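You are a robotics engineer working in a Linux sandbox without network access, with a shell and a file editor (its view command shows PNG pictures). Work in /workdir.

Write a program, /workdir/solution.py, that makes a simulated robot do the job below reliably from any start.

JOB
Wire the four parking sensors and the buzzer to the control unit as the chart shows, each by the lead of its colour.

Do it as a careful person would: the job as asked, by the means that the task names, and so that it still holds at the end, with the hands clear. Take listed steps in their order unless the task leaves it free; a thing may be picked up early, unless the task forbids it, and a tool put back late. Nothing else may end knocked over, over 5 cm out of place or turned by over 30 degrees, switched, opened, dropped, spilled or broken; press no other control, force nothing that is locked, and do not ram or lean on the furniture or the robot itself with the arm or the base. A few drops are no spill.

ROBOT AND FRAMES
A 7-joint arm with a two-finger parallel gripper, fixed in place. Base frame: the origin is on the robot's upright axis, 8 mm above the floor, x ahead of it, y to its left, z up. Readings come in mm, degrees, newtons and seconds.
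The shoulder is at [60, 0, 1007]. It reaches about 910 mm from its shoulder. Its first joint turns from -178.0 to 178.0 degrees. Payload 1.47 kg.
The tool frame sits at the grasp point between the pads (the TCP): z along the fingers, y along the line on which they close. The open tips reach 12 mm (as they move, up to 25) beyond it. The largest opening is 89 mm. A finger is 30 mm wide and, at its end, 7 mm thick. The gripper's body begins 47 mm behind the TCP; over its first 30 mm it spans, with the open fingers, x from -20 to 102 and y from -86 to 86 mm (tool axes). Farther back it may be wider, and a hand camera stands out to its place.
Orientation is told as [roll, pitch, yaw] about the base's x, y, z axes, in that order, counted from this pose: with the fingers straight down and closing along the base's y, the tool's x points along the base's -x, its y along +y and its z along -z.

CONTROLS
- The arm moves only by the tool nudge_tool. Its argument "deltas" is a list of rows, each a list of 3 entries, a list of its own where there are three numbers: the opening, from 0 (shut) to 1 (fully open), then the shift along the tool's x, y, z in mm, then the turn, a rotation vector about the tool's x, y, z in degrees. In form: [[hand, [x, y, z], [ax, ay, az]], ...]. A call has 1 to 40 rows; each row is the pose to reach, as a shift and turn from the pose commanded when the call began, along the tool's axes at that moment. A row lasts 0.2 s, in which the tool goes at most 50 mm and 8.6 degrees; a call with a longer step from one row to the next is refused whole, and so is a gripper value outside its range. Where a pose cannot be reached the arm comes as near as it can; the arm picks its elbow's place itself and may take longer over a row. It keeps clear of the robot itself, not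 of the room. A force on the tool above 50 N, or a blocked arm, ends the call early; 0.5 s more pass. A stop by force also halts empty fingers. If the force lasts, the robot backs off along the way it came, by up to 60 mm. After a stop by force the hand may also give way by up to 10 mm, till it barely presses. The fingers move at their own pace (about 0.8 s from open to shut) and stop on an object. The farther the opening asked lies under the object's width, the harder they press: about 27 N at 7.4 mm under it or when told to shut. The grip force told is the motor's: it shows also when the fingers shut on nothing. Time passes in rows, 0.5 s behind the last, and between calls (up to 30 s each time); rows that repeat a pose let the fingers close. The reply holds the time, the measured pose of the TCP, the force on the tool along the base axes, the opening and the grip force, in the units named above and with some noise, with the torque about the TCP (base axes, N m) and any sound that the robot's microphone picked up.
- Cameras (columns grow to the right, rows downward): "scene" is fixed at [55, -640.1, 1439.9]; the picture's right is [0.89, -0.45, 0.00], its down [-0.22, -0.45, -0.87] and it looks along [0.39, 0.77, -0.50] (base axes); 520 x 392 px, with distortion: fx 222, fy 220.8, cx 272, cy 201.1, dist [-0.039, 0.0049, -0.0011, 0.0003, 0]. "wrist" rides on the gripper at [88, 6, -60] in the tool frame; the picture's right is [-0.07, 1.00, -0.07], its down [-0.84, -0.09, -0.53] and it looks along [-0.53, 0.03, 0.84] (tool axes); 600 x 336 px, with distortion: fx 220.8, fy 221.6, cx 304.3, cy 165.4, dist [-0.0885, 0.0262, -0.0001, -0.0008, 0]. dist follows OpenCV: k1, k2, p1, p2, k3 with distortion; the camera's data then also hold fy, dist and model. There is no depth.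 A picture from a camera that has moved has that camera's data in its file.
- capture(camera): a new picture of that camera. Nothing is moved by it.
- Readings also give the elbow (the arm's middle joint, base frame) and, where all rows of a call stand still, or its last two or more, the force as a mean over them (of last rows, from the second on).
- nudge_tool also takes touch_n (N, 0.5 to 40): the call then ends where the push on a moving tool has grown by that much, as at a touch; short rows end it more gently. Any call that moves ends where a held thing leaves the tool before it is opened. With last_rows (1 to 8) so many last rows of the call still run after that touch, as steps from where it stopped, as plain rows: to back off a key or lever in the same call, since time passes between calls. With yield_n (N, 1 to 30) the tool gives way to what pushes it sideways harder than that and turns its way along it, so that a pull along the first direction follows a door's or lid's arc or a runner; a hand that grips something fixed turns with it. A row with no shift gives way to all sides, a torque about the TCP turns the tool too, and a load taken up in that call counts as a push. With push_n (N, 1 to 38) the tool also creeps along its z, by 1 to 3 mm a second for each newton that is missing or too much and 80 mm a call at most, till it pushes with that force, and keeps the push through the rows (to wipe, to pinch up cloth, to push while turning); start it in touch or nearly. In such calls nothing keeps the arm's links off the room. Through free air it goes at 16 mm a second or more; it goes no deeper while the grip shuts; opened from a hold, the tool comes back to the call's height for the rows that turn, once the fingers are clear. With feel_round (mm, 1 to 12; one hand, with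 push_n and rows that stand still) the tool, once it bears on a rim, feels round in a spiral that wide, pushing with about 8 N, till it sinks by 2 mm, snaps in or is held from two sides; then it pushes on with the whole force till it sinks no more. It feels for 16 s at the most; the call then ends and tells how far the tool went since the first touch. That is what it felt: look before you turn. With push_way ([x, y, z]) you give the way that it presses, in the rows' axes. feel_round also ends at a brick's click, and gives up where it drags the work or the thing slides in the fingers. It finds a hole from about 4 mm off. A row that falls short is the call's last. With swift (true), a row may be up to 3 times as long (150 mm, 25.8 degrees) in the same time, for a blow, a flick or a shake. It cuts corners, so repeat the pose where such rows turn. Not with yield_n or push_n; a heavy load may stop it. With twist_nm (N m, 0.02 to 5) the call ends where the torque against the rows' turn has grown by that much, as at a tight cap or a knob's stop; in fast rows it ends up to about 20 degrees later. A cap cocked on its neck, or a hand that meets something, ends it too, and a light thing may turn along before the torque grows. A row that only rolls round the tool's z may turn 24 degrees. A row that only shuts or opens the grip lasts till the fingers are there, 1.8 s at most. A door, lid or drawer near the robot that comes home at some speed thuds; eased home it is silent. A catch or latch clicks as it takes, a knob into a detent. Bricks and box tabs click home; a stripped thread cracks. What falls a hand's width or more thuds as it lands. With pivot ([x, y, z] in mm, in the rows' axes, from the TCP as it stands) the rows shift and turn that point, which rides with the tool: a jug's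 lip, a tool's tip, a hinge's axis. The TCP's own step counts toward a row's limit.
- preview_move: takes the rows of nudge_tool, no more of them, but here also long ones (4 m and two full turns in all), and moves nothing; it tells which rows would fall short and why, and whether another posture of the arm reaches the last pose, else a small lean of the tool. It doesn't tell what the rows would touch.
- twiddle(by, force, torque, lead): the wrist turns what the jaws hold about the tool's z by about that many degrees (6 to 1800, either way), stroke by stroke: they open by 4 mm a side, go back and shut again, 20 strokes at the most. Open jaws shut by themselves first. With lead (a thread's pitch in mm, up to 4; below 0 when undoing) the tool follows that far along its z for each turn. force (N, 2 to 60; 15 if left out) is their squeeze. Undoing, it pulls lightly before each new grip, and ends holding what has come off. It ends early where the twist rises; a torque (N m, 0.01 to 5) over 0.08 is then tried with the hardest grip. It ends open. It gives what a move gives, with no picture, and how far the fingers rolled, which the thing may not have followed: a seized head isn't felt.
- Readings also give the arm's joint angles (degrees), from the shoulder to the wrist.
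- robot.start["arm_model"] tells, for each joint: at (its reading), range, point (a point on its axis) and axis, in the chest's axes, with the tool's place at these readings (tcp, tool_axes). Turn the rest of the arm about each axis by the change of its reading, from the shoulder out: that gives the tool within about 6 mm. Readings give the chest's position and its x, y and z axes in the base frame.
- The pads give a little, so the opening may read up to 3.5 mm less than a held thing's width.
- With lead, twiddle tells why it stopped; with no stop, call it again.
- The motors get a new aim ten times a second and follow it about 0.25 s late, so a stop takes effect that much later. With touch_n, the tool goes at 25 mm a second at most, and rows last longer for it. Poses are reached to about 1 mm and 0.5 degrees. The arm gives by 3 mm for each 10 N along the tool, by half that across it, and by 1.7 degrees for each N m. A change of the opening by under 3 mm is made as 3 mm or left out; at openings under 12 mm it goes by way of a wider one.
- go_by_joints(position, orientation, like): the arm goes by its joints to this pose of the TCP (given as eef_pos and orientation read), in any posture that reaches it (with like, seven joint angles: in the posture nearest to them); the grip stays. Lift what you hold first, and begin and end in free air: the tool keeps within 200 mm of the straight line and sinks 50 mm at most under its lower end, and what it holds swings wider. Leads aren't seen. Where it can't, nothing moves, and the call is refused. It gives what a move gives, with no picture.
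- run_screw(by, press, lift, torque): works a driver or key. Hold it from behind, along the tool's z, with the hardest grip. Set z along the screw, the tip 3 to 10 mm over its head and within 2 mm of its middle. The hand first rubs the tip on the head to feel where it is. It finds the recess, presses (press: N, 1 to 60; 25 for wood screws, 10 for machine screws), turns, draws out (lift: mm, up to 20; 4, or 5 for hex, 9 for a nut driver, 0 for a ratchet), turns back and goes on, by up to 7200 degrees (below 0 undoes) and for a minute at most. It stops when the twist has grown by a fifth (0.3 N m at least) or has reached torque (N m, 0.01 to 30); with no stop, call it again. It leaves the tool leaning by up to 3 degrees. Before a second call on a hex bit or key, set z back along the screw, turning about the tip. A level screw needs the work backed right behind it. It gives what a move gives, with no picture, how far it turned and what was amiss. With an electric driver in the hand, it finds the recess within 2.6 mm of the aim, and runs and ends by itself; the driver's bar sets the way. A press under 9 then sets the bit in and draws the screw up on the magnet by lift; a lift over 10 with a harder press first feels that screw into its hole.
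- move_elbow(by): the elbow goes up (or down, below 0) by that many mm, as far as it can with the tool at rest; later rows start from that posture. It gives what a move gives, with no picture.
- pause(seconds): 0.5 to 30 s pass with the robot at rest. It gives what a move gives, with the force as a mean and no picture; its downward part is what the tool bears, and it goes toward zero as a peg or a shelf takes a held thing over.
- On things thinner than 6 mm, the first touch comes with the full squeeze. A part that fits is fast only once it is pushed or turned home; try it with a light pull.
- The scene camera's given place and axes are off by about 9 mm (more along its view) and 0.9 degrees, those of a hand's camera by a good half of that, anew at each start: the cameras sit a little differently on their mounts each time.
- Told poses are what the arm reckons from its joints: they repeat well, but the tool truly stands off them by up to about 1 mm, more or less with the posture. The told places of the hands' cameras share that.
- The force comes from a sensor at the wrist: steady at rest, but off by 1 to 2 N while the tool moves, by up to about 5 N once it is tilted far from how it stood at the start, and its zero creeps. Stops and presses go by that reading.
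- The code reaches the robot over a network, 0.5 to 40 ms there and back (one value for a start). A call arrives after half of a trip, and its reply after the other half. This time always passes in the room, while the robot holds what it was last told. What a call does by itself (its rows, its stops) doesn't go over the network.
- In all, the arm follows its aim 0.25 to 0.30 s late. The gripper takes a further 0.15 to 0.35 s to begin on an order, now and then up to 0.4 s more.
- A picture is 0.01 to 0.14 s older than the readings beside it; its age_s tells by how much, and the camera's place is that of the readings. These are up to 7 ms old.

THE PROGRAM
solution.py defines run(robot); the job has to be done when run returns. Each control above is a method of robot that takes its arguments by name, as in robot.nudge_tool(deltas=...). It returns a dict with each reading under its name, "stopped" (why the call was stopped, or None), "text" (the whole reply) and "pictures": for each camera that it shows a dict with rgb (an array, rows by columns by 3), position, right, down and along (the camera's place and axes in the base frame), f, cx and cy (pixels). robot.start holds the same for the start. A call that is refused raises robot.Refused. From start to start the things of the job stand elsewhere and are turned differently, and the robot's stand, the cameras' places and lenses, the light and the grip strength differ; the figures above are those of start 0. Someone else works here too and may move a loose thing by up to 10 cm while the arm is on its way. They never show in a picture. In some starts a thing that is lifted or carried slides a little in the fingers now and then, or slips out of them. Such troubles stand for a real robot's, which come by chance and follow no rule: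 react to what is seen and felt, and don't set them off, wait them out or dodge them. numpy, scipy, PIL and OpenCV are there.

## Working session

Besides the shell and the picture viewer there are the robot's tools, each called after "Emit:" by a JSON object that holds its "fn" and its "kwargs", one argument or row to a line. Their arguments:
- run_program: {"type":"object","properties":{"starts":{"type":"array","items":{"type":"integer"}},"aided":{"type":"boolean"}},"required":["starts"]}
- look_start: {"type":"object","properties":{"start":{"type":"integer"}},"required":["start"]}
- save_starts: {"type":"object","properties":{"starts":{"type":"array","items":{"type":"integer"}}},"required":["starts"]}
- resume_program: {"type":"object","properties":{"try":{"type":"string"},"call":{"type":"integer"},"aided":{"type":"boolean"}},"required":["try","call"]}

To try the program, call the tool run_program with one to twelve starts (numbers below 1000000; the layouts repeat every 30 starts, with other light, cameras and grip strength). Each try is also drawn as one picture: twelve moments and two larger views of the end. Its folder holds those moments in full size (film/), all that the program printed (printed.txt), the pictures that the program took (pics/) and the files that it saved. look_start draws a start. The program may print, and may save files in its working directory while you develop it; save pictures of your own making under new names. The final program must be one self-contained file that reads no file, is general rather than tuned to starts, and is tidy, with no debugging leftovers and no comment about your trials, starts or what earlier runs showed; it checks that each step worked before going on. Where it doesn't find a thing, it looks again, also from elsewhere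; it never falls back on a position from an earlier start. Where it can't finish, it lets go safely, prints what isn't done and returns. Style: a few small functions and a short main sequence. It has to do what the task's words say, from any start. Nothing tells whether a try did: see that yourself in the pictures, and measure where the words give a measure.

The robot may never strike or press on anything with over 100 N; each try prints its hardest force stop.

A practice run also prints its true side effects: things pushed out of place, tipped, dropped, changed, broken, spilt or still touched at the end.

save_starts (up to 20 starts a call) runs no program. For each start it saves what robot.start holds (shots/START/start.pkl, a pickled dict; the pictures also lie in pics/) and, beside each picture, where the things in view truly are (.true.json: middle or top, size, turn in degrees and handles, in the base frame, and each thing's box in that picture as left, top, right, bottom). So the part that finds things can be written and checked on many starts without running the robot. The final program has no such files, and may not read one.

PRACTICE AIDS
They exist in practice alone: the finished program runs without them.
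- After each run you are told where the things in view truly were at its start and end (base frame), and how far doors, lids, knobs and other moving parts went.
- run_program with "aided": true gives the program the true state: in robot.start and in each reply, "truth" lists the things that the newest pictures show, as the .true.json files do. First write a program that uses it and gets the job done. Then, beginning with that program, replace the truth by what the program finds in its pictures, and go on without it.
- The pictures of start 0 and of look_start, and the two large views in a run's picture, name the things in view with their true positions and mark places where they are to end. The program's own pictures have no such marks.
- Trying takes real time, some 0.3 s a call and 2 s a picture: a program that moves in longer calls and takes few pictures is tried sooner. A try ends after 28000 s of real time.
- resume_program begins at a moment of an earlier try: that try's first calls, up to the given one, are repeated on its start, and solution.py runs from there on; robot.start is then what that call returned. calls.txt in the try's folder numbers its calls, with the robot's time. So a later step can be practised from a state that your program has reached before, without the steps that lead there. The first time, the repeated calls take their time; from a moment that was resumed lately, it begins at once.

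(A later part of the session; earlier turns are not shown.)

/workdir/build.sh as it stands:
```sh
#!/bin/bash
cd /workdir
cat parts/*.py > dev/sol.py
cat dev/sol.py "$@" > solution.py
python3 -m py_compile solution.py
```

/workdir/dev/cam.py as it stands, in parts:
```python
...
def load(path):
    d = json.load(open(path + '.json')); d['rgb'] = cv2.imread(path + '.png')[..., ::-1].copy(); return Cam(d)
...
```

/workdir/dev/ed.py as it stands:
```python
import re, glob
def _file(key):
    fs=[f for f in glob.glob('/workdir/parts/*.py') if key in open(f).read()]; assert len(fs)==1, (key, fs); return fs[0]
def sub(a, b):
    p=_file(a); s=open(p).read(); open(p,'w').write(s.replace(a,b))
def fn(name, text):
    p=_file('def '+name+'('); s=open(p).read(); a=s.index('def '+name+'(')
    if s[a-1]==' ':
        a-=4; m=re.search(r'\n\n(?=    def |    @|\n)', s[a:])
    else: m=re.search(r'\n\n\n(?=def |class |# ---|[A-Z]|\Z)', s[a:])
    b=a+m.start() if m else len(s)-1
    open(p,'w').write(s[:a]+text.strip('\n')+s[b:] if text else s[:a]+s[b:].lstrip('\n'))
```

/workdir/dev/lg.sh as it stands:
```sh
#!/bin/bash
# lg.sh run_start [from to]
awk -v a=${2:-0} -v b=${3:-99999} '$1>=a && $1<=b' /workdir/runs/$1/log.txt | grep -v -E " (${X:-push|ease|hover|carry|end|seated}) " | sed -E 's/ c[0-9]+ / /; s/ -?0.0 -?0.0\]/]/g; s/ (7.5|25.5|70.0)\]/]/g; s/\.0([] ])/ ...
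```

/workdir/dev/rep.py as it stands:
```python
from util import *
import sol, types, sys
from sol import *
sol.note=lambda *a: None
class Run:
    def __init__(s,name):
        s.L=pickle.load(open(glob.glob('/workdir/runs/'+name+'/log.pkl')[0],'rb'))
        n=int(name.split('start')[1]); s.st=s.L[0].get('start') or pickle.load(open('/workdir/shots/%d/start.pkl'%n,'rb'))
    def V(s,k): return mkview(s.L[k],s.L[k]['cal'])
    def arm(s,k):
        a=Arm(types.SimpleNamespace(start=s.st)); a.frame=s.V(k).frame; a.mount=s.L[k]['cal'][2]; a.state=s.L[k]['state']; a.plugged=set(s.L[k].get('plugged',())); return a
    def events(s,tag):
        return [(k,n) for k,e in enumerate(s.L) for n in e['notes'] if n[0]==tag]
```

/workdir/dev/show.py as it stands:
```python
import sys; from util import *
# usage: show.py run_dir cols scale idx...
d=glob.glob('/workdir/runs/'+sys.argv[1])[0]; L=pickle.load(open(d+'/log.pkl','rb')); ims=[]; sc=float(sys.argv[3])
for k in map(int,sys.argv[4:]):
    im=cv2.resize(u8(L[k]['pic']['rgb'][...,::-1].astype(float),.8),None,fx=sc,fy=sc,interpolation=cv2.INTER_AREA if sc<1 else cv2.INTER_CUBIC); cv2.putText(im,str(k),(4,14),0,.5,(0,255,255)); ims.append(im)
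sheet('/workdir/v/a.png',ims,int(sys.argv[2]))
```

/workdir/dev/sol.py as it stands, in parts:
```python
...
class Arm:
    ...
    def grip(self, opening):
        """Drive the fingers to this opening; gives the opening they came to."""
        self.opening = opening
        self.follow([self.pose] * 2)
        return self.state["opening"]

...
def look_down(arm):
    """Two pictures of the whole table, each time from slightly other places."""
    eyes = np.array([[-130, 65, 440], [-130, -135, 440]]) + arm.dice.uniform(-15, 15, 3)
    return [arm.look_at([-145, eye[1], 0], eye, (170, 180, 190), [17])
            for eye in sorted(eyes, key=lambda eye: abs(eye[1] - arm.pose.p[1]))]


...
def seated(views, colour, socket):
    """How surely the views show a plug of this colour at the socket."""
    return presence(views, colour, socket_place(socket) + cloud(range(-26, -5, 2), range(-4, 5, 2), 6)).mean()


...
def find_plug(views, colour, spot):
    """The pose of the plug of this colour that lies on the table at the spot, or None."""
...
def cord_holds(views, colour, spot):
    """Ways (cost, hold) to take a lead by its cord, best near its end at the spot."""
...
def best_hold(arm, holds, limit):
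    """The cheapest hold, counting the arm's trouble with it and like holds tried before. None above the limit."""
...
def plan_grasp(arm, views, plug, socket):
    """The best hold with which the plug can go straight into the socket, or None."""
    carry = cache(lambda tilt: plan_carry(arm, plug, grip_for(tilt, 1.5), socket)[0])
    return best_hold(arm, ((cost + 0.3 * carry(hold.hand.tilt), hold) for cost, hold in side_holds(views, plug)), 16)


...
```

```bash
cd /workdir; grep -E 'seated.*\*=0\.[01]' runs/017_start*/log.txt | cut -c1-140 | awk 'NR%4==1' | head -5; cd dev; python3 - <<'E'
from rep import *
for name in ('017_start5','017_start6','017_start10','017_start0'):
  R=Run(name); print(name); last=set(); P={k for k,_ in R.events('pinch')}
  for k,n in R.events('CONNECT'):
    _,colour,socket,spot,_=n
    key=(colour,*(spot//10))
    if spot[0]>-8 or key in last or (k not in P and k>40): continue
    last.add(key); views=[R.V(j) for j in (k-2,k-1,k)]; arm=R.arm(k); N=[]; sol.note=lambda *a: N.append(a)
    if name=='017_start0' and k>20: arm.plugged={'sensor 3'}
    t=time.time(); plug=find_plug(views,colour,spot); h=plug and plan_grasp(arm,views,plug,socket); kind='GRASP'
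    if h is None:
        kind='move'; h=best_hold(arm, itertools.chain(cord_holds(views, colour, spot), *[f(views, plug) for f in (side_holds, front_holds, end_holds) if plug]), 40)
    print(k,colour,plug and (plug.p[:2],int(plug.yaw)),'find %.2f %.2f'%N[0][1:],kind,'%.1f'%N[-1][1],h and (h.width,h.opening,np.round(h.hand[1:]),round(h.hand.p[2],1),h.grip.p.round()),'%.1fs'%(time.time()-t))
E
```

```text
runs/017_start10/log.txt: 395 #41 c239 seated B=0.00 1*=1.00 D=0.00 2*=0.98 A=0.00 3*=0.00 E=0.00 4=0.00 C=0.00 r=0.00
runs/017_start10/log.txt: 718 #80 c456 seated B=0.00 1*=0.99 D*=0.97 2*=0.99 A=0.00 3*=0.85 E=0.00 4*=0.00 C=0.00 r=0.00
runs/017_start10/log.txt: 906 #102 c582 seated B=0.00 1*=1.00 D*=0.96 2*=0.98 A=0.00 3*=0.84 E*=1.00 4*=0.00 C=0.00 r=0.00
017_start5
13 green (array([-33., -96.]), 105) find 0.92 0.67 move 7.6 (28, 42, array([15., 14.,  0.]), np.float64(32.3), array([  7.,   0., -27.])) 1.7s
23 yellow (array([-32., -21.]), -95) find 0.75 0.60 move 5.0 (4, 13.0, array([290.,   0.,   0.]), np.float64(25.5), array([51.,  0.,  0.])) 1.6s
40 red (array([-149.,   86.]), -80) find 0.91 0.71 move 10.1 (4, 13.0, array([250.,   0.,   0.]), np.float64(25.5), array([41.,  0.,  0.])) 1.5s
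45 red (array([-168.,   99.]), -85) find 0.86 0.67 move 4.0 (28, 42, array([ 5., 24.,  0.]), np.float64(29.6), array([  7.,   0., -27.])) 1.5s
57 green (array([ -16., -169.]), 110) find 0.96 0.70 move 10.8 (28, 42, array([ 8., 14.,  0.]), np.float64(32.3), array([  7.,   0., -27.])) 1.6s
62 red (array([-150.,   87.]), -85) find 0.86 0.67 move 9.2 (28, 42, array([-7., 14.,  0.]), np.float64(36.2), array([ -9.,  -0., -27.])) 1.5s
94 yellow (array([-31., -19.]), -75) find 0.79 0.63 move 2.4 (28, 42, array([15., 14.,  0.]), np.float64(34.3), array([ -1.,  -0., -27.])) 1.9s
104 white (array([-127.,  -11.]), -60) find 0.86 0.63 GRASP 13.6 (14, 27, array([-60.,  18.,  14.]), np.float64(33.2), array([  3.,   0., -27.])) 0.8s
017_start6
13 green (array([ -19., -126.]), 80) find 0.90 0.68 move 6.1 (28, 42, array([-10.,  14.,   0.]), np.float64(32.3), array([  7.,  -0., -27.])) 1.6s
23 red (array([-137.,  112.]), -115) find 0.80 0.57 GRASP 1.6 (14, 27, array([-115.,   12.,    0.]), np.float64(29.1), array([  4.,   0., -23.])) 0.8s
30 red (array([-164.,  179.]), -30) find 0.77 0.58 GRASP 1.2 (14, 27, array([-30.,  12.,   0.]), np.float64(29.1), array([  4.,   0., -23.])) 0.8s
37 red (array([-138.,  139.]), -90) find 0.81 0.60 GRASP 1.3 (14, 27, array([-90.,  12.,   0.]), np.float64(29.1), array([  4.,   0., -23.])) 0.8s
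017_start10
13 yellow (array([-46.,  47.]), -95) find 0.86 0.65 GRASP 8.5 (14, 21, array([-95.,  10.,  14.]), np.float64(34.0), array([  4.,   0., -27.])) 0.8s
18 green (array([-44., -55.]), 110) find 0.92 0.67 move 2.1 (28, 42, array([20., 24.,  0.]), np.float64(32.8), array([ -1.,   0., -27.])) 1.5s
25 yellow (array([-86.,  46.]), -55) find 0.86 0.69 GRASP 9.5 (14, 27, array([-55.,  18.,   0.]), np.float64(32.4), array([  3.,   0., -27.])) 0.8s
32 red (array([-142.,   29.]), -70) find 0.88 0.65 GRASP 1.4 (14, 27, array([-70.,  12.,   0.]), np.float64(29.1), array([  4.,   0., -23.])) 0.8s
017_start0
14 green (array([ -56., -209.]), 130) find 0.86 0.60 move 0.9 (14, 27, array([310.,  12.,   0.]), np.float64(29.1), array([  4.,   0., -23.])) 1.6s
21 red (array([-121.,  114.]), -55) find 0.85 0.63 GRASP 2.5 (14, 27, array([-55.,  24.,   0.]), np.float64(30.4), array([  2.,   0., -26.])) 0.9s
28 yellow (array([-93.,   1.]), -85) find 0.80 0.62 GRASP 1.3 (14, 27, array([-85.,  12.,   0.]), np.float64(29.1), array([  4.,   0., -23.])) 0.9s
35 blue (array([-222., -162.]), 80) find 0.93 0.70 GRASP 1.7 (14, 27, array([80., 12.,  0.]), np.float64(29.1), array([  4.,   0., -23.])) 0.9s
76 green (array([ -50., -193.]), 85) find 0.92 0.69 GRASP 7.2 (14, 27, array([ 85.,  18., -14.]), np.float64(33.2), array([  3.,   0., -27.])) 0.9s
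```

```bash
cd /workdir/dev; python3 show.py 017_start10 2 1 40 41 79 80; grep -c . ../runs/017_start10/moves.txt; grep -n pop ../runs/017_start*/moves.txt | head -3; python3 - <<'E'
from rep import *
R=Run('017_start10')
for k in (40,41,79,80): v=R.V(k); print(k,v.p.round(),np.round(v.hand[1:]),[round(seated([v],c,s),2) for c,s in (('green','sensor 3'),('blue','sensor 4'))])
E
```

```text
598
40 [-131.   78.  435.] [170. -15.   0.] [np.float64(0.0), np.float64(0.0)]
41 [-131. -122.  435.] [170. -15.   0.] [np.float64(0.0), np.float64(0.0)]
79 [-127. -125.  424.] [170. -15.   1.] [np.float64(0.0), np.float64(0.0)]
80 [-128.   74.  424.] [-170.  -15.   -0.] [np.float64(0.85), np.float64(0.0)]
```

View /workdir/v/a.png

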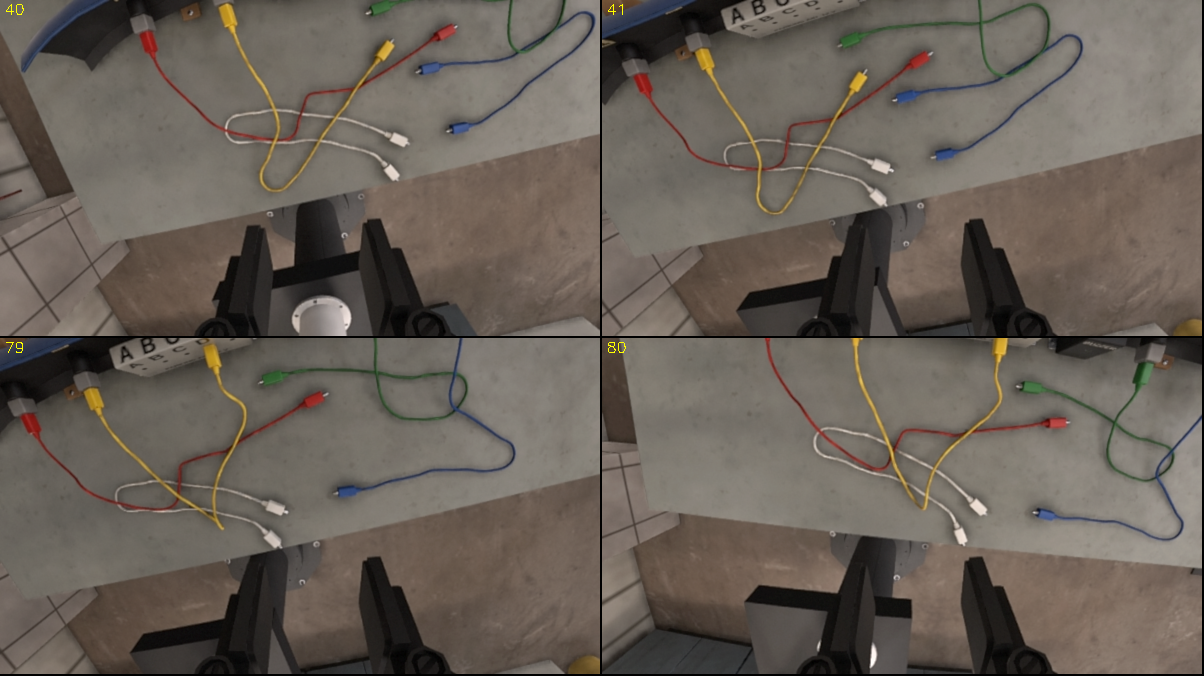

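```bash
cd /workdir/dev; python3 - <<'E'
from ed import *
sub("eye, (170, 180, 190), [17])","eye, [180], [22])")
E
cd ..; ./build.sh dev/h_log.py
```

```text
(no output)
```

Emit:
{"fn": "run_program", "kwargs": {
  "starts": [1,3,4,5,7,8,9,12,15,18],
  "aided": true
}}

```text
start 1: the simulator could not run this start; take another

start 3: the program ran to its end; ended at 1241 s after 682 calls; force stops 0; side effects: none; picture: runs/018_start3/film.png
truly, at the start (base frame, mm): red lead middle [584.0, 60.0, 736.0]; red plug middle [528.0, -112.0, 739.0], turned 93.0 degrees; red plug middle [581.0, -68.0, 741.0], turned -122.0 degrees; yellow lead middle [619.0, 106.0, 735.0]; yellow plug middle [611.0, -46.0, 739.0], turned -91.0 degrees; yellow plug middle [682.0, -48.0, 739.0], turned 134.0 degrees; green lead middle [644.0, -329.0, 735.0]; green plug middle [627.0, -171.0, 739.0], turned -102.0 degrees; green plug middle [669.0, -170.0, 739.0], turned -164.0 degrees; blue lead middle [570.0, -289.0, 736.0]; blue plug middle [483.0, -137.0, 739.0], turned 34.0 degrees; blue plug middle [531.0, -158.0, 739.0], turned 30.0 degrees; white lead middle [457.0, -9.0, 734.0]; white plug middle [400.0, -179.0, 739.0], turned 62.0 degrees; white plug middle [454.0, -145.0, 739.0], turned -77.0 degrees
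truly, at the end (base frame, mm): red lead middle [568.0, 107.0, 750.0]; red plug middle [697.0, -39.0, 777.0], turned 88.0 degrees; red plug middle [722.0, 203.0, 776.0], turned 157.0 degrees; yellow lead middle [512.0, 107.0, 738.0]; yellow plug middle [599.0, -6.0, 740.0], turned 35.0 degrees; yellow plug middle [552.0, -50.0, 739.0], turned -85.0 degrees; green lead middle [608.0, -214.0, 760.0]; green plug middle [668.0, -314.0, 776.0], turned -19.0 degrees; green plug middle [700.0, -7.0, 777.0], turned 92.0 degrees; blue lead middle [583.0, -302.0, 748.0]; blue plug middle [687.0, -134.0, 776.0], turned 77.0 degrees; blue plug middle [655.0, -433.0, 777.0], turned -98.0 degrees; white lead middle [566.0, -133.0, 740.0]; white plug middle [395.0, -199.0, 739.0], turned -137.0 degrees; white plug middle [677.0, -224.0, 776.0], turned -108.0 degrees
missing {'D', 'sensor 2', 'C'}
clock 1241 calls 682
{'CONNECT': 20, 'pinch': 10, 'lay': 7, 'TROUBLE': 6} 2475 s 156 cpu

start 4: the program ran to its end; ended at 850 s after 455 calls; force stops 0; side effects: none; picture: runs/018_start4/film.png
truly, at the start (base frame, mm): red lead middle [297.0, 443.0, 745.0]; red plug middle [414.0, 337.0, 749.0], turned -110.0 degrees; red plug middle [440.0, 370.0, 749.0], turned -157.0 degrees; yellow lead middle [283.0, 491.0, 747.0]; yellow plug middle [410.0, 432.0, 750.0], turned 23.0 degrees; yellow plug middle [447.0, 477.0, 749.0], turned 56.0 degrees; green lead middle [694.0, 282.0, 744.0]; green plug middle [564.0, 323.0, 749.0], turned 25.0 degrees; green plug middle [543.0, 352.0, 749.0], turned -49.0 degrees; blue lead middle [635.0, 132.0, 745.0]; blue plug middle [568.0, 229.0, 750.0], turned -146.0 degrees; blue plug middle [553.0, 264.0, 749.0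], turned -7.0 degrees; white lead middle [188.0, 490.0, 745.0]; white plug middle [267.0, 350.0, 749.0], turned 102.0 degrees; white plug middle [279.0, 362.0, 749.0], turned -46.0 degrees
truly, at the end (base frame, mm): red lead middle [339.0, 446.0, 761.0]; red plug middle [476.0, 495.0, 787.0], turned 142.0 degrees; red plug middle [286.0, 645.0, 787.0], turned 143.0 degrees; yellow lead middle [330.0, 454.0, 757.0]; yellow plug middle [526.0, 455.0, 786.0], turned 147.0 degrees; yellow plug middle [379.0, 571.0, 787.0], turned 144.0 degrees; green lead middle [501.0, 334.0, 757.0]; green plug middle [694.0, 324.0, 787.0], turned 92.0 degrees; green plug middle [451.0, 515.0, 787.0], turned 140.0 degrees; blue lead middle [601.0, 250.0, 757.0]; blue plug middle [788.0, 249.0, 786.0], turned -25.0 degrees; blue plug middle [552.0, 436.0, 787.0], turned 142.0 degrees; white lead middle [438.0, 395.0, 769.0]; white plug middle [623.0, 379.0, 787.0], turned -37.0 degrees; white plug middle [501.0, 475.0, 787.0], turned 141.0 degrees
missing set()
clock 848 calls 455
{'CONNECT': 10} 2158 s 137 cpu

start 5: the simulator could not run this start; take another

start 7: the simulator could not run this start; take another

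start 8: the program ran to its end; ended at 1443 s after 790 calls; force stops 0; side effects: none; picture: runs/018_start8/film.png
truly, at the start (base frame, mm): red lead middle [508.0, 562.0, 744.0]; red plug middle [406.0, 426.0, 749.0], turned 166.0 degrees; red plug middle [522.0, 400.0, 749.0], turned -33.0 degrees; yellow lead middle [576.0, 478.0, 745.0]; yellow plug middle [548.0, 329.0, 749.0], turned -106.0 degrees; yellow plug middle [575.0, 315.0, 749.0], turned 118.0 degrees; green lead middle [528.0, 107.0, 744.0]; green plug middle [508.0, 273.0, 749.0], turned 133.0 degrees; green plug middle [549.0, 251.0, 749.0], turned -141.0 degrees; blue lead middle [446.0, 58.0, 744.0]; blue plug middle [434.0, 179.0, 749.0], turned -87.0 degrees; blue plug middle [473.0, 242.0, 749.0], turned 72.0 degrees; white lead middle [316.0, 394.0, 726.0]; white plug middle [331.0, 237.0, 749.0], turned -161.0 degrees; white plug middle [371.0, 251.0, 749.0], turned -159.0 degrees
truly, at the end (base frame, mm): red lead middle [489.0, 449.0, 757.0]; red plug middle [617.0, 311.0, 786.0], turned -150.0 degrees; red plug middle [645.0, 553.0, 786.0], turned -99.0 degrees; yellow lead middle [484.0, 357.0, 756.0]; yellow plug middle [631.0, 434.0, 786.0], turned -132.0 degrees; yellow plug middle [610.0, 248.0, 786.0], turned 88.0 degrees; green lead middle [498.0, 210.0, 767.0]; green plug middle [621.0, 343.0, 787.0], turned -171.0 degrees; blue lead middle [485.0, 100.0, 768.0]; blue plug middle [606.0, 216.0, 786.0], turned -44.0 degrees; white lead middle [377.0, 289.0, 696.0]; white plug middle [295.0, 289.0, 464.0], turned -92.0 degrees; white plug middle [613.0, 280.0, 786.0], turned -96.0 degrees
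missing {'buzzer'}
clock 1443 calls 790
{'CONNECT': 20, 'MISS': 7, 'lay': 7, 'pinch': 8, 'TROUBLE': 6} 2759 s 172 cpu

start 9: the program ran to its end; ended at 1213 s after 659 calls; force stops 0; side effects: none; picture: runs/018_start9/film.png
truly, at the start (base frame, mm): red lead middle [656.0, -57.0, 752.0]; red plug middle [511.0, -131.0, 757.0], turned -141.0 degrees; red plug middle [547.0, -146.0, 757.0], turned -107.0 degrees; yellow lead middle [696.0, -120.0, 752.0]; yellow plug middle [575.0, -199.0, 757.0], turned -88.0 degrees; yellow plug middle [587.0, -240.0, 757.0], turned -64.0 degrees; green lead middle [448.0, -401.0, 769.0]; green plug middle [514.0, -251.0, 757.0], turned 108.0 degrees; green plug middle [523.0, -293.0, 757.0], turned 137.0 degrees; blue lead middle [404.0, -363.0, 752.0]; blue plug middle [430.0, -205.0, 757.0], turned 157.0 degrees; blue plug middle [470.0, -217.0, 757.0], turned 19.0 degrees; white lead middle [538.0, -21.0, 752.0]; white plug middle [390.0, -144.0, 757.0], turned 79.0 degrees; white plug middle [476.0, -73.0, 757.0], turned 113.0 degrees
truly, at the end (base frame, mm): red lead middle [623.0, -54.0, 766.0]; red plug middle [796.0, -41.0, 794.0], turned -134.0 degrees; red plug middle [638.0, -224.0, 795.0], turned 58.0 degrees; yellow lead middle [607.0, -84.0, 763.0]; yellow plug middle [718.0, -132.0, 795.0], turned 53.0 degrees; yellow plug middle [596.0, -273.0, 794.0], turned -126.0 degrees; green lead middle [460.0, -251.0, 768.0]; green plug middle [659.0, -200.0, 795.0], turned -120.0 degrees; green plug middle [457.0, -435.0, 795.0], turned 47.0 degrees; blue lead middle [457.0, -390.0, 774.0]; blue plug middle [575.0, -297.0, 794.0], turned -120.0 degrees; blue plug middle [379.0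, -525.0, 794.0], turned 45.0 degrees; white lead middle [455.0, -203.0, 769.0]; white plug middle [516.0, -366.0, 795.0], turned 50.0 degrees; white plug middle [617.0, -249.0, 795.0], turned 52.0 degrees
missing set()
clock 1211 calls 659
{'CONNECT': 17, 'pinch': 3, 'lay': 3, 'TROUBLE': 4, 'MISS': 1} 2548 s 148 cpu

start 12: the program ran to its end; ended at 1501 s after 762 calls; force stops 0; side effects: none; picture: runs/018_start12/film.png
truly, at the start (base frame, mm): red lead middle [686.0, 74.0, 743.0]; red plug middle [569.0, 3.0, 748.0], turned 125.0 degrees; red plug middle [544.0, -26.0, 748.0], turned -62.0 degrees; yellow lead middle [602.0, -121.0, 766.0]; yellow plug middle [638.0, -105.0, 749.0], turned 125.0 degrees; yellow plug middle [627.0, -149.0, 748.0], turned -45.0 degrees; green lead middle [291.0, -390.0, 743.0]; green plug middle [393.0, -259.0, 748.0], turned -136.0 degrees; green plug middle [435.0, -329.0, 748.0], turned 179.0 degrees; blue lead middle [305.0, -173.0, 743.0]; blue plug middle [472.0, -70.0, 748.0], turned 73.0 degrees; blue plug middle [434.0, -200.0, 748.0], turned 147.0 degrees; white lead middle [517.0, 52.0, 743.0]; white plug middle [371.0, -11.0, 748.0], turned -164.0 degrees; white plug middle [387.0, -32.0, 748.0], turned -103.0 degrees
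truly, at the end (base frame, mm): red lead middle [580.0, -24.0, 761.0]; red plug middle [759.0, -36.0, 786.0], turned 49.0 degrees; red plug middle [582.0, -202.0, 786.0], turned 104.0 degrees; yellow lead middle [564.0, -109.0, 764.0]; yellow plug middle [672.0, -118.0, 786.0], turned 44.0 degrees; yellow plug middle [536.0, -246.0, 786.0], turned 43.0 degrees; green lead middle [424.0, -200.0, 766.0]; green plug middle [606.0, -180.0, 786.0], turned 35.0 degrees; green plug middle [380.0, -391.0, 786.0], turned -144.0 degrees; blue lead middle [333.0, -289.0, 758.0]; blue plug middle [293.0, -473.0, 786.0], turned 42.0 degrees; blue plug middle [512.0, -268.0, 786.0], turned 42.0 degrees; white lead middle [406.0, -166.0, 764.0]; white plug middle [559.0, -224.0, 786.0], turned 48.0 degrees; white plug middle [446.0, -330.0, 786.0], turned 46.0 degrees
missing set()
clock 1499 calls 762
{'REFUSED': 19, 'CONNECT': 20, 'pinch': 9, 'TROUBLE': 4, 'lay': 6} 2837 s 176 cpu

start 15: the program ran to its end; ended at 1394 s after 765 calls; force stops 0; side effects: none; picture: runs/018_start15/film.png
truly, at the start (base frame, mm): red lead middle [787.0, -12.0, 734.0]; red plug middle [655.0, -67.0, 738.0], turned 165.0 degrees; red plug middle [665.0, -134.0, 738.0], turned -80.0 degrees; yellow lead middle [773.0, -185.0, 752.0]; yellow plug middle [622.0, -212.0, 738.0], turned 126.0 degrees; yellow plug middle [633.0, -253.0, 738.0], turned 57.0 degrees; green lead middle [418.0, -493.0, 734.0]; green plug middle [488.0, -367.0, 738.0], turned -174.0 degrees; green plug middle [508.0, -370.0, 738.0], turned -35.0 degrees; blue lead middle [416.0, -341.0, 734.0]; blue plug middle [456.0, -195.0, 738.0], turned -140.0 degrees; blue plug middle [517.0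, -222.0, 738.0], turned -102.0 degrees; white lead middle [615.0, -25.0, 734.0]; white plug middle [508.0, -143.0, 738.0], turned -109.0 degrees; white plug middle [494.0, -123.0, 738.0], turned -97.0 degrees
truly, at the end (base frame, mm): red lead middle [673.0, -84.0, 746.0]; red plug middle [698.0, -258.0, 776.0], turned 127.0 degrees; red plug middle [871.0, -89.0, 776.0], turned -137.0 degrees; yellow lead middle [649.0, -135.0, 747.0]; yellow plug middle [786.0, -173.0, 776.0], turned -139.0 degrees; yellow plug middle [652.0, -303.0, 775.0], turned 78.0 degrees; green lead middle [545.0, -270.0, 750.0]; green plug middle [500.0, -452.0, 776.0], turned 42.0 degrees; green plug middle [721.0, -236.0, 776.0], turned 159.0 degrees; blue lead middle [447.0, -350.0, 751.0]; blue plug middle [629.0, -326.0, 776.0], turned -132.0 degrees; blue plug middle [414.0, -536.0, 776.0], turned 42.0 degrees; white lead middle [522.0, -228.0, 751.0]; white plug middle [675.0, -281.0, 776.0], turned 144.0 degrees; white plug middle [564.0, -389.0, 776.0], turned 46.0 degrees
missing set()
clock 1392 calls 765
{'CONNECT': 18, 'pinch': 7, 'TROUBLE': 1, 'lay': 7, 'MISS': 7} 2874 s 173 cpu

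start 18: the program ran to its end; ended at 71 s after 34 calls; force stops 0; side effects: none; picture: runs/018_start18/film.png
truly, at the start (base frame, mm): red lead middle [590.0, -174.0, 748.0]; red plug middle [443.0, -137.0, 749.0], turned 93.0 degrees; red plug middle [423.0, -187.0, 749.0], turned 65.0 degrees; yellow lead middle [611.0, -212.0, 760.0]; yellow plug middle [452.0, -274.0, 749.0], turned -44.0 degrees; yellow plug middle [498.0, -275.0, 749.0], turned -59.0 degrees; green lead middle [287.0, -393.0, 746.0]; green plug middle [419.0, -302.0, 749.0], turned 165.0 degrees; green plug middle [432.0, -370.0, 749.0], turned -16.0 degrees; blue lead middle [273.0, -406.0, 746.0]; blue plug middle [302.0, -250.0, 749.0], turned 161.0 degrees; blue plug middle [342.0, -261.0, 749.0], turned 135.0 degrees; white lead middle [564.0, 64.0, 744.0]; white plug middle [431.0, -56.0, 749.0], turned -34.0 degrees; white plug middle [550.0, -90.0, 749.0], turned -72.0 degrees
truly, at the end (base frame, mm): red lead middle [590.0, -174.0, 748.0]; red plug middle [443.0, -137.0, 749.0], turned 93.0 degrees; red plug middle [423.0, -187.0, 749.0], turned 65.0 degrees; yellow lead middle [611.0, -212.0, 760.0]; yellow plug middle [452.0, -274.0, 749.0], turned -44.0 degrees; yellow plug middle [498.0, -275.0, 749.0], turned -59.0 degrees; green lead middle [287.0, -393.0, 746.0]; green plug middle [419.0, -302.0, 749.0], turned 165.0 degrees; green plug middle [432.0, -370.0, 749.0], turned -16.0 degrees; blue lead middle [273.0, -406.0, 746.0]; blue plug middle [302.0, -250.0, 749.0], turned 161.0 degrees; blue plug middle [342.0, -261.0, 749.0], turned 135.0 degrees; white lead middle [564.0, 64.0, 744.0]; white plug middle [431.0, -56.0, 749.0],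 turned -34.0 degrees; white plug middle [550.0, -90.0, 749.0], turned -72.0 degrees
^^^^^^^^^^
  File "solution.py", line 308, in move
    return self.follow(poses + poses[-1:], **limits)
           ~~~~~~~~~~~^^^^^^^^^^^^^^^^^^^^^^^^^^^^^^
  File "solution.py", line 302, in follow
    raise Trouble("the arm falls short of a pose")
<run_path>.Trouble: the arm falls short of a pose

clock 71 calls 34
{'REFUSED': 1} 54 s 6 cpu
```

```bash
cd /workdir; nproc; free -g | head -2; df -h /workdir | tail -1; du -sh runs; ls runs/018_start1 runs/018_start5 2>&1 | head -20; cat runs/018_start18/log.txt | cut -c1-200; tail -6 runs/018_start18/moves.txt | cut -c1-170; grep -m3 REFUSED runs/018_start12/log.txt | cut -c1-200;  X='push|ease|hover|carry|end|seated|find|pinch|REFUSED' dev/lg.sh 018_start3
```

```text
2
               total        used        free      shared  buff/cache   available
Mem:               3           0           3           0           0           3
/dev/vda        252G  3.6G   78G   5% /
2.1G	runs
runs/018_start1:
log.txt
moves.txt
pics
printed.txt
solution.py

runs/018_start5:
log.txt
moves.txt
pics
printed.txt
solution.py
  45 #6 c30 REFUSED it found no way there; nothing moved
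c28 nudge 3 44 <[-185.0 20.4 409.9] [150.2 -59.7 -30.0]> [-0.4 -0.2 -0.5] 40.0 [  76   72 -137  123 -134  -51 -147]   
c29 nudge 3 45 <[-209.2 19.4 460.2] [150.2 -59.7 -30.0]> [-0.3 -0.2 -0.4] 40.0 [  75   70 -143  115 -138  -58 -146]   
c31 nudge 40 53 <[-5.9 -13.4 357.5] [30.3 44.8 -45.3]> [-0.4 -0.0 -0.3] 40.0 [  46   57 -118  117  -98  -44  -94]   
c32 nudge 40 62 <[94.5 -163.5 291.7] [-89.1 18.2 54.3]> [-0.4 -0.0 -0.2] 40.0 [ 13  56 -98 102 -98 -38  44]   
c33 nudge 40 70 <[20.6 -229.2 306.6] [138.0 -31.0 -13.4]> [-0.6 0.0 -0.3] 40.0 [  -6   59 -105   89 -104  -75  173]   
c34 nudge 35 71 <[15.2 -226.5 309.1] [134.0 -28.1 -15.6]> [-0.3 -0.3 0.0] 40.0 [ -11   68 -113   88  -94  -86  176]   SHORT
  61 #11 c41 REFUSED it found no way there; nothing moved
 106 #15 c66 REFUSED it found no way there; nothing moved
 169 #20 c98 REFUSED it found no way there; nothing moved
  68 #13 CONNECT yellow sensor 2 -28 20 0 <-27 21 -75>
  68 #13 hold 92.46 (<-35 27 34 -75 10 14> 21 14) 3.5 0 -26
  68 #13 hold 4.47 (<-32 19 34 15 14 0> 42 28) -0.6 -0 -27
  68 #13 pinch
  85 #13 lay <-115 -73 35 14 0> -110 -70 43
 119 #18 CONNECT green sensor 3 -28 -104 0 <-28 -102 95>
 119 #18 hold 183.47 (<-33 -109 33 95 6 -14> 21 14) 3.9 0 -25
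 119 #18 hold 3.67 (<-34 -102 34 5 14 0> 42 28) -0.6 -0 -27
 119 #18 pinch
 136 #18 lay <-116 -120 4.7 14 0> -110 -119 43
 170 #23 CONNECT yellow sensor 2 -94 -16 0 <-94 -15 -75>
 170 #23 hold inf None None
 170 #23 hold 7.61 (<-128 54 330> 13.00 4) 70
 170 #23 pinch
 183 #23 TROUBLE the fingers came down on something
 209 #28 CONNECT yellow sensor 2 -94 -16 0 <-95 -14 -75>
 209 #28 hold inf None None
 209 #28 hold 9.78 (<-113 -80 120> 13.00 4) 67
 209 #28 pinch
 223 #28 TROUBLE the fingers came down on something
 245 #33 CONNECT yellow sensor 2 -94 -14 0 <-94 -15 -75>
 245 #33 hold inf None None
 245 #33 hold 9.03 (<-90 -27 30 105 24 0> 21 14) 2.4 0 -26
 245 #33 pinch
 257 #33 lay <-142 -0.5 125 23 0> -150 10 47
 286 #38 CONNECT green sensor 3 -70 -108 0 <-70 -107 95>
 286 #38 hold 1.85 (<-69 -115 29 95 12 0> 21 14) 4.2 0 -22
 294 #39 hold 1.34 (<-69 -116 29 93 12 0> 27 14) 4.2 0 -22
 313 #40 inhand <3.6 0 -23 0 -12 0> 1 0.9 1.1 0
 348 #45 CONNECT yellow sensor 2 -158 20 0 <-148 6 -70>
 348 #45 hold inf None None
 348 #45 hold 4.00 (<-131 12 29 -160 24 0> 42 28) 7 -0 -27
 348 #45 pinch
 362 #45 lay <-106 71 -139 23 0> -120 60 47
 394 #50 CONNECT red sensor 1 -176 -20 0 <-171 -14 -90>
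 394 #50 hold inf None None
 394 #50 hold 7.40 (<-192 25 280> 13.00 4) 45
 394 #50 pinch
 406 #50 lay <-247 74 -80 -0.2 0> -240 30 69
 438 #55 CONNECT red sensor 1 -170 -10 0 <-170 -11 -85>
 438 #55 hold inf None None
 438 #55 hold 8.83 (<-171 -11 36 -175 14 0> 42 28) -8.6 -0 -27
 438 #55 pinch
 452 #55 lay <-131 -60 -175 13 0> -130 -60 41
 482 #60 CONNECT red sensor 1 -132 -58 0 <-132 -59 -85>
 482 #60 hold 1.30 (<-132 -50 29 -85 12 0> 27 14) 4.2 0 -22
 488 #61 hold 1.29 (<-133 -49 29 -83 12 0> 27 14) 4.2 0 -22
 517 #62 inhand <3.8 0 -23 0 -12 0> 0.3 0.6 0.5 0
 560 #67 CONNECT yellow sensor 2 -124 58 0 <-124 59 -60>
 560 #67 hold 1.31 (<-128 66 29 -60 12 0> 27 14) 4.2 0 -22
 568 #68 hold 1.32 (<-127 69 29 -62 12 0> 27 14) 4.2 0 -22
 578 #68 width 17.20
 580 #68 TROUBLE the fingers did not get it
 610 #73 CONNECT blue sensor 4 -164 -106 0 <-167 -105 130>
 610 #73 hold 1.66 (<-161 -111 29 130 12 0> 27 14) 4.2 0 -22
 615 #74 hold 1.65 (<-161 -110 29 128 12 0> 27 14) 4.2 0 -22
 644 #75 inhand <4.1 -0 -23 0 -12 0> -0.3 1.1 0.3 0
 688 #80 CONNECT yellow sensor 2 -122 58 0 <-122 59 -60>
 688 #80 hold 8.31 (<-126 66 29 -60 12 0> 27 14) 4.2 0 -22
 697 #81 hold 8.32 (<-126 68 29 -62 12 0> 27 14) 4.2 0 -22
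 710 #81 width 17.20
 712 #81 TROUBLE the fingers did not get it
 742 #86 CONNECT blue E -198 -114 0 <-201 -112 115>
 742 #86 hold 1.76 (<-197 -120 29 115 12 0> 27 14) 4.2 0 -22
 750 #87 hold 1.75 (<-196 -120 29 113 12 0> 27 14) 4.2 0 -22
 775 #88 inhand <5.1 -0 -23 0 -12 0> 0.7 1.2 -0.3 -2
 817 #93 CONNECT green A -94 -176 0 <-94 -171 85>
 817 #93 hold inf None None
 817 #93 hold 4.60 (<-98 -216 90> 13.00 4) 40
 817 #93 pinch
 841 #93 lay <-173 -237 69> -160 -200
 930 #98 CONNECT yellow sensor 2 -122 58 0 <-121 59 -60>
 930 #98 hold 15.31 (<-125 66 29 -60 12 0> 27 14) 4.2 0 -22
 937 #99 hold 15.32 (<-126 68 29 -62 12 0> 27 14) 4.2 0 -22
 949 #99 width 17.20
 951 #99 TROUBLE the fingers did not get it
 980 #104 CONNECT yellow sensor 2 -122 58 0 <-121 59 -60>
 980 #104 hold 22.31 (<-125 66 29 -60 12 0> 27 14) 4.2 0 -22
 980 #104 hold 1.38 (<-115 49 29 120 18 0> 27 14) 3.5 0 -24
 980 #104 pinch
 997 #104 width 17.20
 999 #104 TROUBLE the fingers did not get it
1028 #109 CONNECT white buzzer -244 -102 0 <-245 -100 -105>
1028 #109 hold 2.28 (<-242 -91 29 -105 12 0> 27 14) 4.2 0 -22
1034 #110 hold 2.27 (<-242 -90 29 -107 12 0> 27 14) 4.2 0 -22
1061 #111 inhand <3.9 -0 -23 0 -12 0> 0.9 0.9 -0.4 -6
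1105 #116 CONNECT red B -222 6 0 <-223 8 -100>
1105 #116 hold 11.93 (<-215 17 33 -100 18 -14> 21 14) 2.8 0 -27
1113 #117 hold 4.20 (<-220 19 29 -98 18 0> 21 14) 3.5 0 -24
1138 #118 inhand <3.4 0 -25 0 -18 0> 1.6 0.3 1.5 2
1181 #123 CONNECT green A -186 -200 0 <-187 -197 120>
1181 #123 hold 2.16 (<-182 -204 29 120 12 0> 27 14) 4.2 0 -22
1189 #124 hold 2.16 (<-183 -203 29 120 12 0> 27 14) 4.2 0 -22
1222 #125 inhand <3.7 -0 -23 0 -12 0> -2.6 0.4 0.9 0
```

```bash
cd /workdir; tail -2 runs/018_start{1,5,7}/printed.txt | cut -c1-200; dmesg 2>/dev/null | grep -i -E 'oom|killed' | tail -3 | cut -c1-200; grep -E 'go_by' runs/018_start18/moves.txt | sed -E 's/\[-?[0-9.]+ -?[0-9.]+ -?[0-9.]+\] 40.0//' | cut -c1-130;  for c in 41 66 98; do grep -B1 "^c$((c+1)) " runs/018_start12/moves.txt | cut -c1-150; done; grep REFUSED runs/018_start12/log.txt | awk '{print $3}' | tr -d c | while read c; do grep -B1 -A1 "^c$((c+1)) " runs/018_start12/moves.txt | sed -E 's/.*\[([- 0-9]+)\] *(SHORT)?$/\1 \2/' | tr '\n' '|'; echo; done | head -20; python3 - <<'E'
import pickle
st=pickle.load(open('/workdir/shots/18/start.pkl','rb')); print(st['arm_model']['range'])
E
```

```text
c2 go_by 0 4 <[430.0 -2.4 1101.2] [21.8 7.9 -0.1]>  [ -4 -27   1 122   4  77 155]   
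c5 go_by 0 8 <[299.2 282.1 1101.8] [71.5 8.0 0.0]>  [ 49 -27  -1 122   3  77 156]   
c8 go_by 0 13 <[295.3 -286.2 1101.7] [-28.2 8.1 0.1]>  [-52 -27   0 122   3  77 155]   
c11 go_by 0 22 <[-155.8 -86.5 370.4] [-29.9 6.4 18.3]>  [ -46  -34   -3  130   11   70 -149]   
c14 go_by 0 26 <[-62.4 12.1 186.1] [10.1 25.4 -11.1]>  [ -28   -6   -1  140  -34   27 -144]   
c17 go_by 0 29 <[-44.0 48.0 169.2] [-30.0 32.1 -11.3]>  [-21  10   4 119 -44  54 -92]   
c20 go_by 0 33 <[-114.9 20.6 123.7] [150.2 -59.8 -29.9]>  [ -16    2    5  151 -111   51 -175]   
c39 pause 0 62 <[-191.4 57.1 340.7] [-179.7 -19.5 0.0]> [0.1 0.1 0.0] 40.0 [ -2 -22   1 125 -15  64  51]   
c42 nudge 26 68 <[-192.0 -142.1 341.2] [180.0 -19.5 -0.1]> [-0.6 0.4 -0.7] 40.0 [-10 -46 -15 140 -20  68  30]   
c65 nudge 2 106 <[-35.1 -170.6 109.2] [26.9 14.8 -0.3]> [-0.1 -0.1 -0.1] 40.0 [-41   6  -2 136  13  25 146]   
c67 nudge 40 114 <[-164.3 -114.1 329.8] [155.1 -16.4 -10.6]> [0.1 -0.1 -0.1] 40.0 [-24 -38  -4 139  -8  60  48]   
c97 nudge 2 169 <[-177.2 -340.2 110.5] [50.1 0.1 -0.2]> [0.1 0.2 -0.1] 39.7 [-58 -10 -10 148  -2  41 111]   
c99 nudge 26 175 <[-192.2 -128.5 355.5] [179.8 -19.5 0.1]> [-0.1 -0.0 -0.1] 39.7 [-23 -43  -4 138 -10  67  23]   
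 -2 -22   1 125 -15  64  51 |-10 -46 -15 140 -20  68  30 |-10 -46 -15 140 -20  68  30 |
-41   6  -2 136  13  25 146 |-24 -38  -4 139  -8  60  48 |-18 -48  -5 139 -14  69  27 |
-58 -10 -10 148  -2  41 111 |-23 -43  -4 138 -10  67  23 |-23 -43  -4 138 -10  67  23 |
-30   8  -6 133  39  28 160 |-25 -33  -7 136  -1  60  46 |-21 -43  -8 136 -12  69  21 |
  2 -22   1 123 -18  66  55 | -6 -48 -14 140 -22  70  35 | -6 -48 -14 140 -22  70  35 |
 -1 -23   2 126 -16  64  53 | -8 -48 -15 142 -22  68  32 | -8 -48 -15 142 -22  68  32 |
  1 -23   2 124 -17  66  54 | -6 -49 -14 140 -23  70  34 | -6 -49 -14 140 -23  70  34 |
 -1 -22   1 120 -15  69  51 | -8 -45 -15 135 -20  72  30 | -8 -45 -15 135 -20  72  30 |
-44  17 -27 118  26  47 140 |-24 -33 -12 136  -5  62  44 |-19 -44  -8 140 -14  66  25 |
 -2 -21   1 122 -15  66  51 | -9 -45 -14 138 -20  69  31 | -9 -45 -14 138 -20  69  31 |
 -19    8  -17  132  -19   32 -154 |-29 -34  -1 136  -7  61 -14 |-24 -44  -2 136  -9  69  23 |
  1 -22   1 124 -17  65  53 | -8 -48 -14 140 -21  69  33 | -8 -48 -14 140 -21  69  33 |
  0 -22   0 123 -15  66  51 | -9 -46 -15 139 -21  69  31 | -9 -46 -15 139 -21  69  31 |
 -3 -21   1 120 -14  68  48 |-11 -44 -14 136 -19  70  28 |-11 -44 -14 136 -19  70  28 |
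  3 -22   1 122 -18  67  55 | -4 -49 -14 139 -23  71  36 | -4 -49 -14 139 -23  71  36 |
  1 -22   2 125 -17  64  55 | -6 -48 -14 142 -22  68  35 | -6 -48 -14 142 -22  68  35 |
  1 -24   0 125 -17  66  52 | -8 -49 -15 140 -22  70  31 | -8 -49 -15 140 -22  70  31 |
 -1 -21   0 124 -15  65  50 |-10 -45 -15 139 -20  68  29 |-10 -45 -15 139 -20  68  29 |
 -1 -24   1 126 -16  64  52 | -9 -49 -15 142 -22  68  31 | -9 -49 -15 142 -22  68  32 |
[[-175.0, 175.0], [-116.0, 118.0], [-175.0, 175.0], [-3.0, 181.0], [-175.0, 175.0], [-95.0, 178.0], [-175.0, 175.0]]tail: option used in invalid context -- 2
```

```bash
cd /workdir; cat > dev/lg.py <<'E'
import sys,re,glob
# one line per go; -a shows clean goes too
def short(l):
    l=re.sub(r' -?0\.0 -?0\.0\]',']',l); l=re.sub(r'(-?\d+\.\d+)',lambda m:'%d'%round(float(m[1])) if abs(float(m[1]))>=3 else '%.1f'%float(m[1]),l); return re.sub(r'[][()]|(?<=0)\.0','',l).replace('the force on the tool changed by as much as was asked','touch')
for d in sorted(glob.glob('/workdir/runs/'+sys.argv[1])):
    print('==',d.split('/')[-1]); gos=[]
    for l in open(d+'/log.txt'):
        t,k,c,tag,*r=l.split(); r=short(' '.join(r))
        if tag=='CONNECT': gos.append(['%s %s %s'%(t,k,r.replace('sensor ','s').replace(' 0 <',' <').replace(' 8 ',' '))]); bad=0
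        elif not gos: gos.append([''])
        elif tag=='hold': hold=r
        elif tag=='pinch': gos[-1].append('MOVE '+hold)
        elif tag=='hover' and float(r.split()[0])<.4: gos[-1].append('hover '+r)
        elif tag=='carry': gos[-1].append('g '+re.sub(r'<\S+ \S+ \S+ \S+ (.*)> (\S+).*',r'<\1> \2',hold))
        elif tag=='inhand': gos[-1].append('ih'+r.split('>')[1])
        elif tag=='lay': gos[-1].append('LAY '+' '.join(r.split('> ')[1].split()[:2]))
        elif tag in('width','TROUBLE','HEARD','MISS','seated','WRONG'): gos[-1].append((tag.upper()+' '+r[:70 if tag=='seated' else 34]+(' '+c if tag=='TROUBLE' else '')).strip())
    for g in gos:
        s=' | '.join(g).replace('MISS | '*6,'7x')
        if '-a' in sys.argv or re.search('[A-Z]{3}',s): print(s)
E
python3 dev/lg.py '018_start[15789]*'; cd dev; python3 show.py 018_start3 3 0.9 22 27 68
```

```text
== 018_start1
77 #15 green s3 -20 -150 <-18 -148 55> | MOVE 5 <-55 -203 26 60> 13 4 53 | LAY -80 -170
255 #34 yellow s2 -30 -2.0 <-31 -3 -125> | MOVE 4 <-45 7 30 -35 24 0> 42 28 7 0 -27 | LAY -110 -10
305 #39 yellow s2 -70 16 <-70 17 -130> | MOVE 5 <-84 58 26 270> 13 4 42 | LAY -120 50
== 018_start12
80 #15 green s3 -22 -162 <-21 -163 105> | MOVE 14 <-33 -169 32 27 14 0> 42 28 7 -0 -27 | WIDTH 0 | TROUBLE the fingers did not get it c61
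133 #20 green s3 -18 -154 <-18 -154 90> | MOVE 10 <-51 -323 26 70> 13 4 169 | LAY -70 -210
388 #46 yellow D -20 102 <-22 101 -120> | MOVE 6 <-90 33 26 0> 13 4 86 | LAY -80 90
441 #51 yellow D -56 78 <-59 77 -170> | MOVE 5 <-49 119 26 350> 13 4 41 | TROUBLE the fingers came down on something c279
486 #56 yellow D -60 72 <-60 72 175> | MOVE 6 <-49 24 26 0> 13 4 77 | LAY -100 140
1049 #96 yellow s2 -136 162 <-139 162 -155> | hover 0.3 0.6 -0.4 0 10 | WIDTH 17 | TROUBLE the fingers did not get it c551
1184 #109 yellow s2 -138 162 <-140 161 -145> | MOVE 2.0 <-134 153 33 -235 24 0> 42 28 -1.0 -0 -27 | WIDTH 0 | TROUBLE the fingers did not get it c619
1238 #114 yellow s2 -132 172 <-136 170 -155> | MOVE 4 <-137 173 36 -65 24 0> 42 28 -9 0 -27 | LAY -190 210
1301 #119 yellow s2 -180 198 0 None | MOVE 6 <-122 192 26 80> 13 4 71 | LAY -190 110
1368 #124 yellow s2 -208 138 0 None | MOVE 6 <-150 112 26 90> 13 4 64 | LAY -210 80
1433 #129 yellow s2 -218 42 <-221 40 -105> | g 1.4 <12 0> 27 | ih -1.3 -0.3 0.5 0 | SEATED B*=1.0 1*=0.9 D*=0.8 2*=0.8 A*=1.0 3*=0.9 E*=0.9 4*=1.0 C*=1.0 r*=1.0
== 018_start15
128 #20 green s3 -72 -190 <-67 -181 125> | MOVE 8 <-66 -180 36 47 14 0> 42 28 -9 0 -27 | WIDTH 0 | TROUBLE the fingers did not get it c93
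167 #25 green s3 -44 -188 <-46 -187 125> | MOVE 2.4 <-51 -190 34 35 14 0> 42 28 -0.6 -0 -27 | LAY -120 -170
281 #37 yellow s2 -62 -10 <-63 -10 -120> | MOVE 0.9 <-67 -18 29 60 12 0> 27 14 4 0 -23 | LAY -110 -50
533 #63 white C -230 -20 <-231 -19 -80> | MOVE 2.0 <-221 -17 33 -170 24 0> 42 28 -1.0 -0 -27 | LAY -280 -60
671 #75 blue s4 -164 -68 <-164 -67 90> | MOVE 6 <-157 -133 26 100> 13 4 65 | LAY -110 -100
738 #80 blue s4 -134 -108 <-136 -106 120> | g 1.6 <12 0> 27 | ih 0.8 0.3 4 18 | 7xMISS | LAY -108 -253
1140 #101 white C -270 -42 <-289 -62 -95> | MOVE 5 <-285 -3 26 270> 13 4 39 | LAY -250 10
1193 #106 white C -250 -10 <-250 -9 -95> | MOVE 4 <-240 -10 33 -185 24 0> 42 28 -1.0 -0 -27 | LAY -220 -60
1328 #118 white buzzer -270 -72 <-271 -72 -135> | g 1.7 <12 0> 27 | ih 0.7 -0.1 0.3 0 | SEATED B*=1.0 1*=0.9 D*=0.9 2*=0.9 A*=1.0 3*=1.0 E*=1.0 4*=0.9 C*=1.0 r*=1.0
== 018_start18
== 018_start5
61 #13 green s3 -34 -96 <-33 -96 105> | MOVE 8 <-46 -100 32 15 14 0> 42 28 7 0 -27 | WIDTH 0 | TROUBLE the fingers did not get it c52
103 #18 green s3 -30 -100 <-29 -100 105> | MOVE 9 <-58 -150 26 310> 13 4 153 | LAY -80 -70
157 #23 green s3 -30 -92 <-30 -91 120> | MOVE 22 <-41 -84 33 300 18 14> 21 14 2.8 0 -27 | TROUBLE the fingers came down on something c104
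196 #28 green s3 -30 -92 <-30 -91 120> | MOVE 13 <-97 -238 26 200> 13 4 -176 | LAY -70 -140
246 #33 yellow s2 -28 -22 <-28 -21 -100> | MOVE 5 <-63 29 26 290> 13 4 53 | LAY -100 30
293 #38 red s1 -150 88 <-148 86 -80> | MOVE 9 <-142 86 34 -182 14 0> 42 28 -0.6 -0 -27 | WIDTH 0 | TROUBLE the fingers did not get it c186
402 #50 red s1 -150 86 <-173 90 -95> | MOVE 2.0 <-183 91 33 -5 24 0> 42 28 -1.0 0 -27 | LAY -250 80
== 018_start7
== 018_start8
208 #28 yellow s2 -58 34 <-83 42 -100> | g 13 <10 14> 21 | ih 1.0 -0.7 -1.6 0 | 7xMISS | LAY -120 75
356 #35 yellow s2 -52 72 <-48 70 -55> | MOVE 4 <-66 109 26 270> 13 4 37 | TROUBLE the fingers came down on something c251
758 #75 blue E -148 -110 <-149 -110 85> | g 8 <10 14> 27 | TROUBLE stopped in row 31: the held thing  c485
839 #81 blue E -162 -52 0 None | MOVE 7 <-149 -147 26 80> 13 4 102 | LAY -110 -90
933 #86 blue E -126 -138 <-128 -136 135> | TROUBLE the plug does not lie as it seemed c536
971 #92 blue E -126 -138 <-128 -136 135> | MOVE 7 <-94 -234 26 60> 13 4 96 | LAY -150 -190
1113 #104 white buzzer -246 2.0 0 None | MOVE 5 <-208 2.0 26 180> 13 4 38 | LAY -200 -40
1167 #109 white buzzer -138 2.0 0 None | MOVE 5 <-177 -9 26 200> 13 4 -39 | LAY -190 -40 | TROUBLE stopped in row 3: touch; the comma c661
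1222 #114 white buzzer -152 -4 0 None | MOVE 6 <-68 1.0 26 360> 13 4 -84 | WIDTH 0 | TROUBLE the fingers did not get it c688
1268 #119 white buzzer -146 -2.0 0 None | MOVE 7 <-240 -11 26 0> 13 4 94 | LAY -200 20 | TROUBLE stopped in row 4: touch; the comma c715
1410 #131 white buzzer -308 0 None | MOVE 4 <-271 6 26 180> 13 4 37 | LAY -270 -40
== 018_start9
65 #14 yellow s2 -42 -10 <-43 -13 -125> | MOVE 2.0 <-51 -7 33 -35 24 0> 42 28 -1.0 -0 -27 | LAY -120 -10
180 #26 green s3 -56 -94 <-56 -94 110> | g 6 <12 -14> 27 | TROUBLE stopped in row 1: the held thing l c131
292 #39 red s1 -146 38 <-171 21 -135> | TROUBLE the plug does not lie as it seemed c195
321 #45 red s1 -146 38 <-171 21 -135> | MOVE 4 <-183 33 30 -45 24 0> 42 28 7 -0 -27 | LAY -130 -20
440 #57 red s1 -142 38 <-142 36 -125> | MOVE 4 <-156 46 30 -35 24 0> 42 28 7 0 -27 | LAY -190 10
489 #62 red s1 -114 2.0 <-114 0 -115> | g 7 <18 -14> 27 | ih 1.7 0.3 -1.2 0 | MISS
583 #69 yellow D -116 44 <-115 41 -75> | WIDTH 17 | TROUBLE the fingers did not get it c369
631 #75 yellow D -116 46 <-116 44 -75> | WIDTH 18 | TROUBLE the fingers did not get it c399
1149 #116 white buzzer -248 -96 <-247 -96 -85> | g 1.8 <12 0> 27 | ih 1.2 -0.3 -0.2 0 | SEATED B*=1.0 1*=1.0 D*=0.9 2*=0.9 A*=1.0 3*=0.9 E*=1.0 4*=0.8 C*=1.0 r*=1.0
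```

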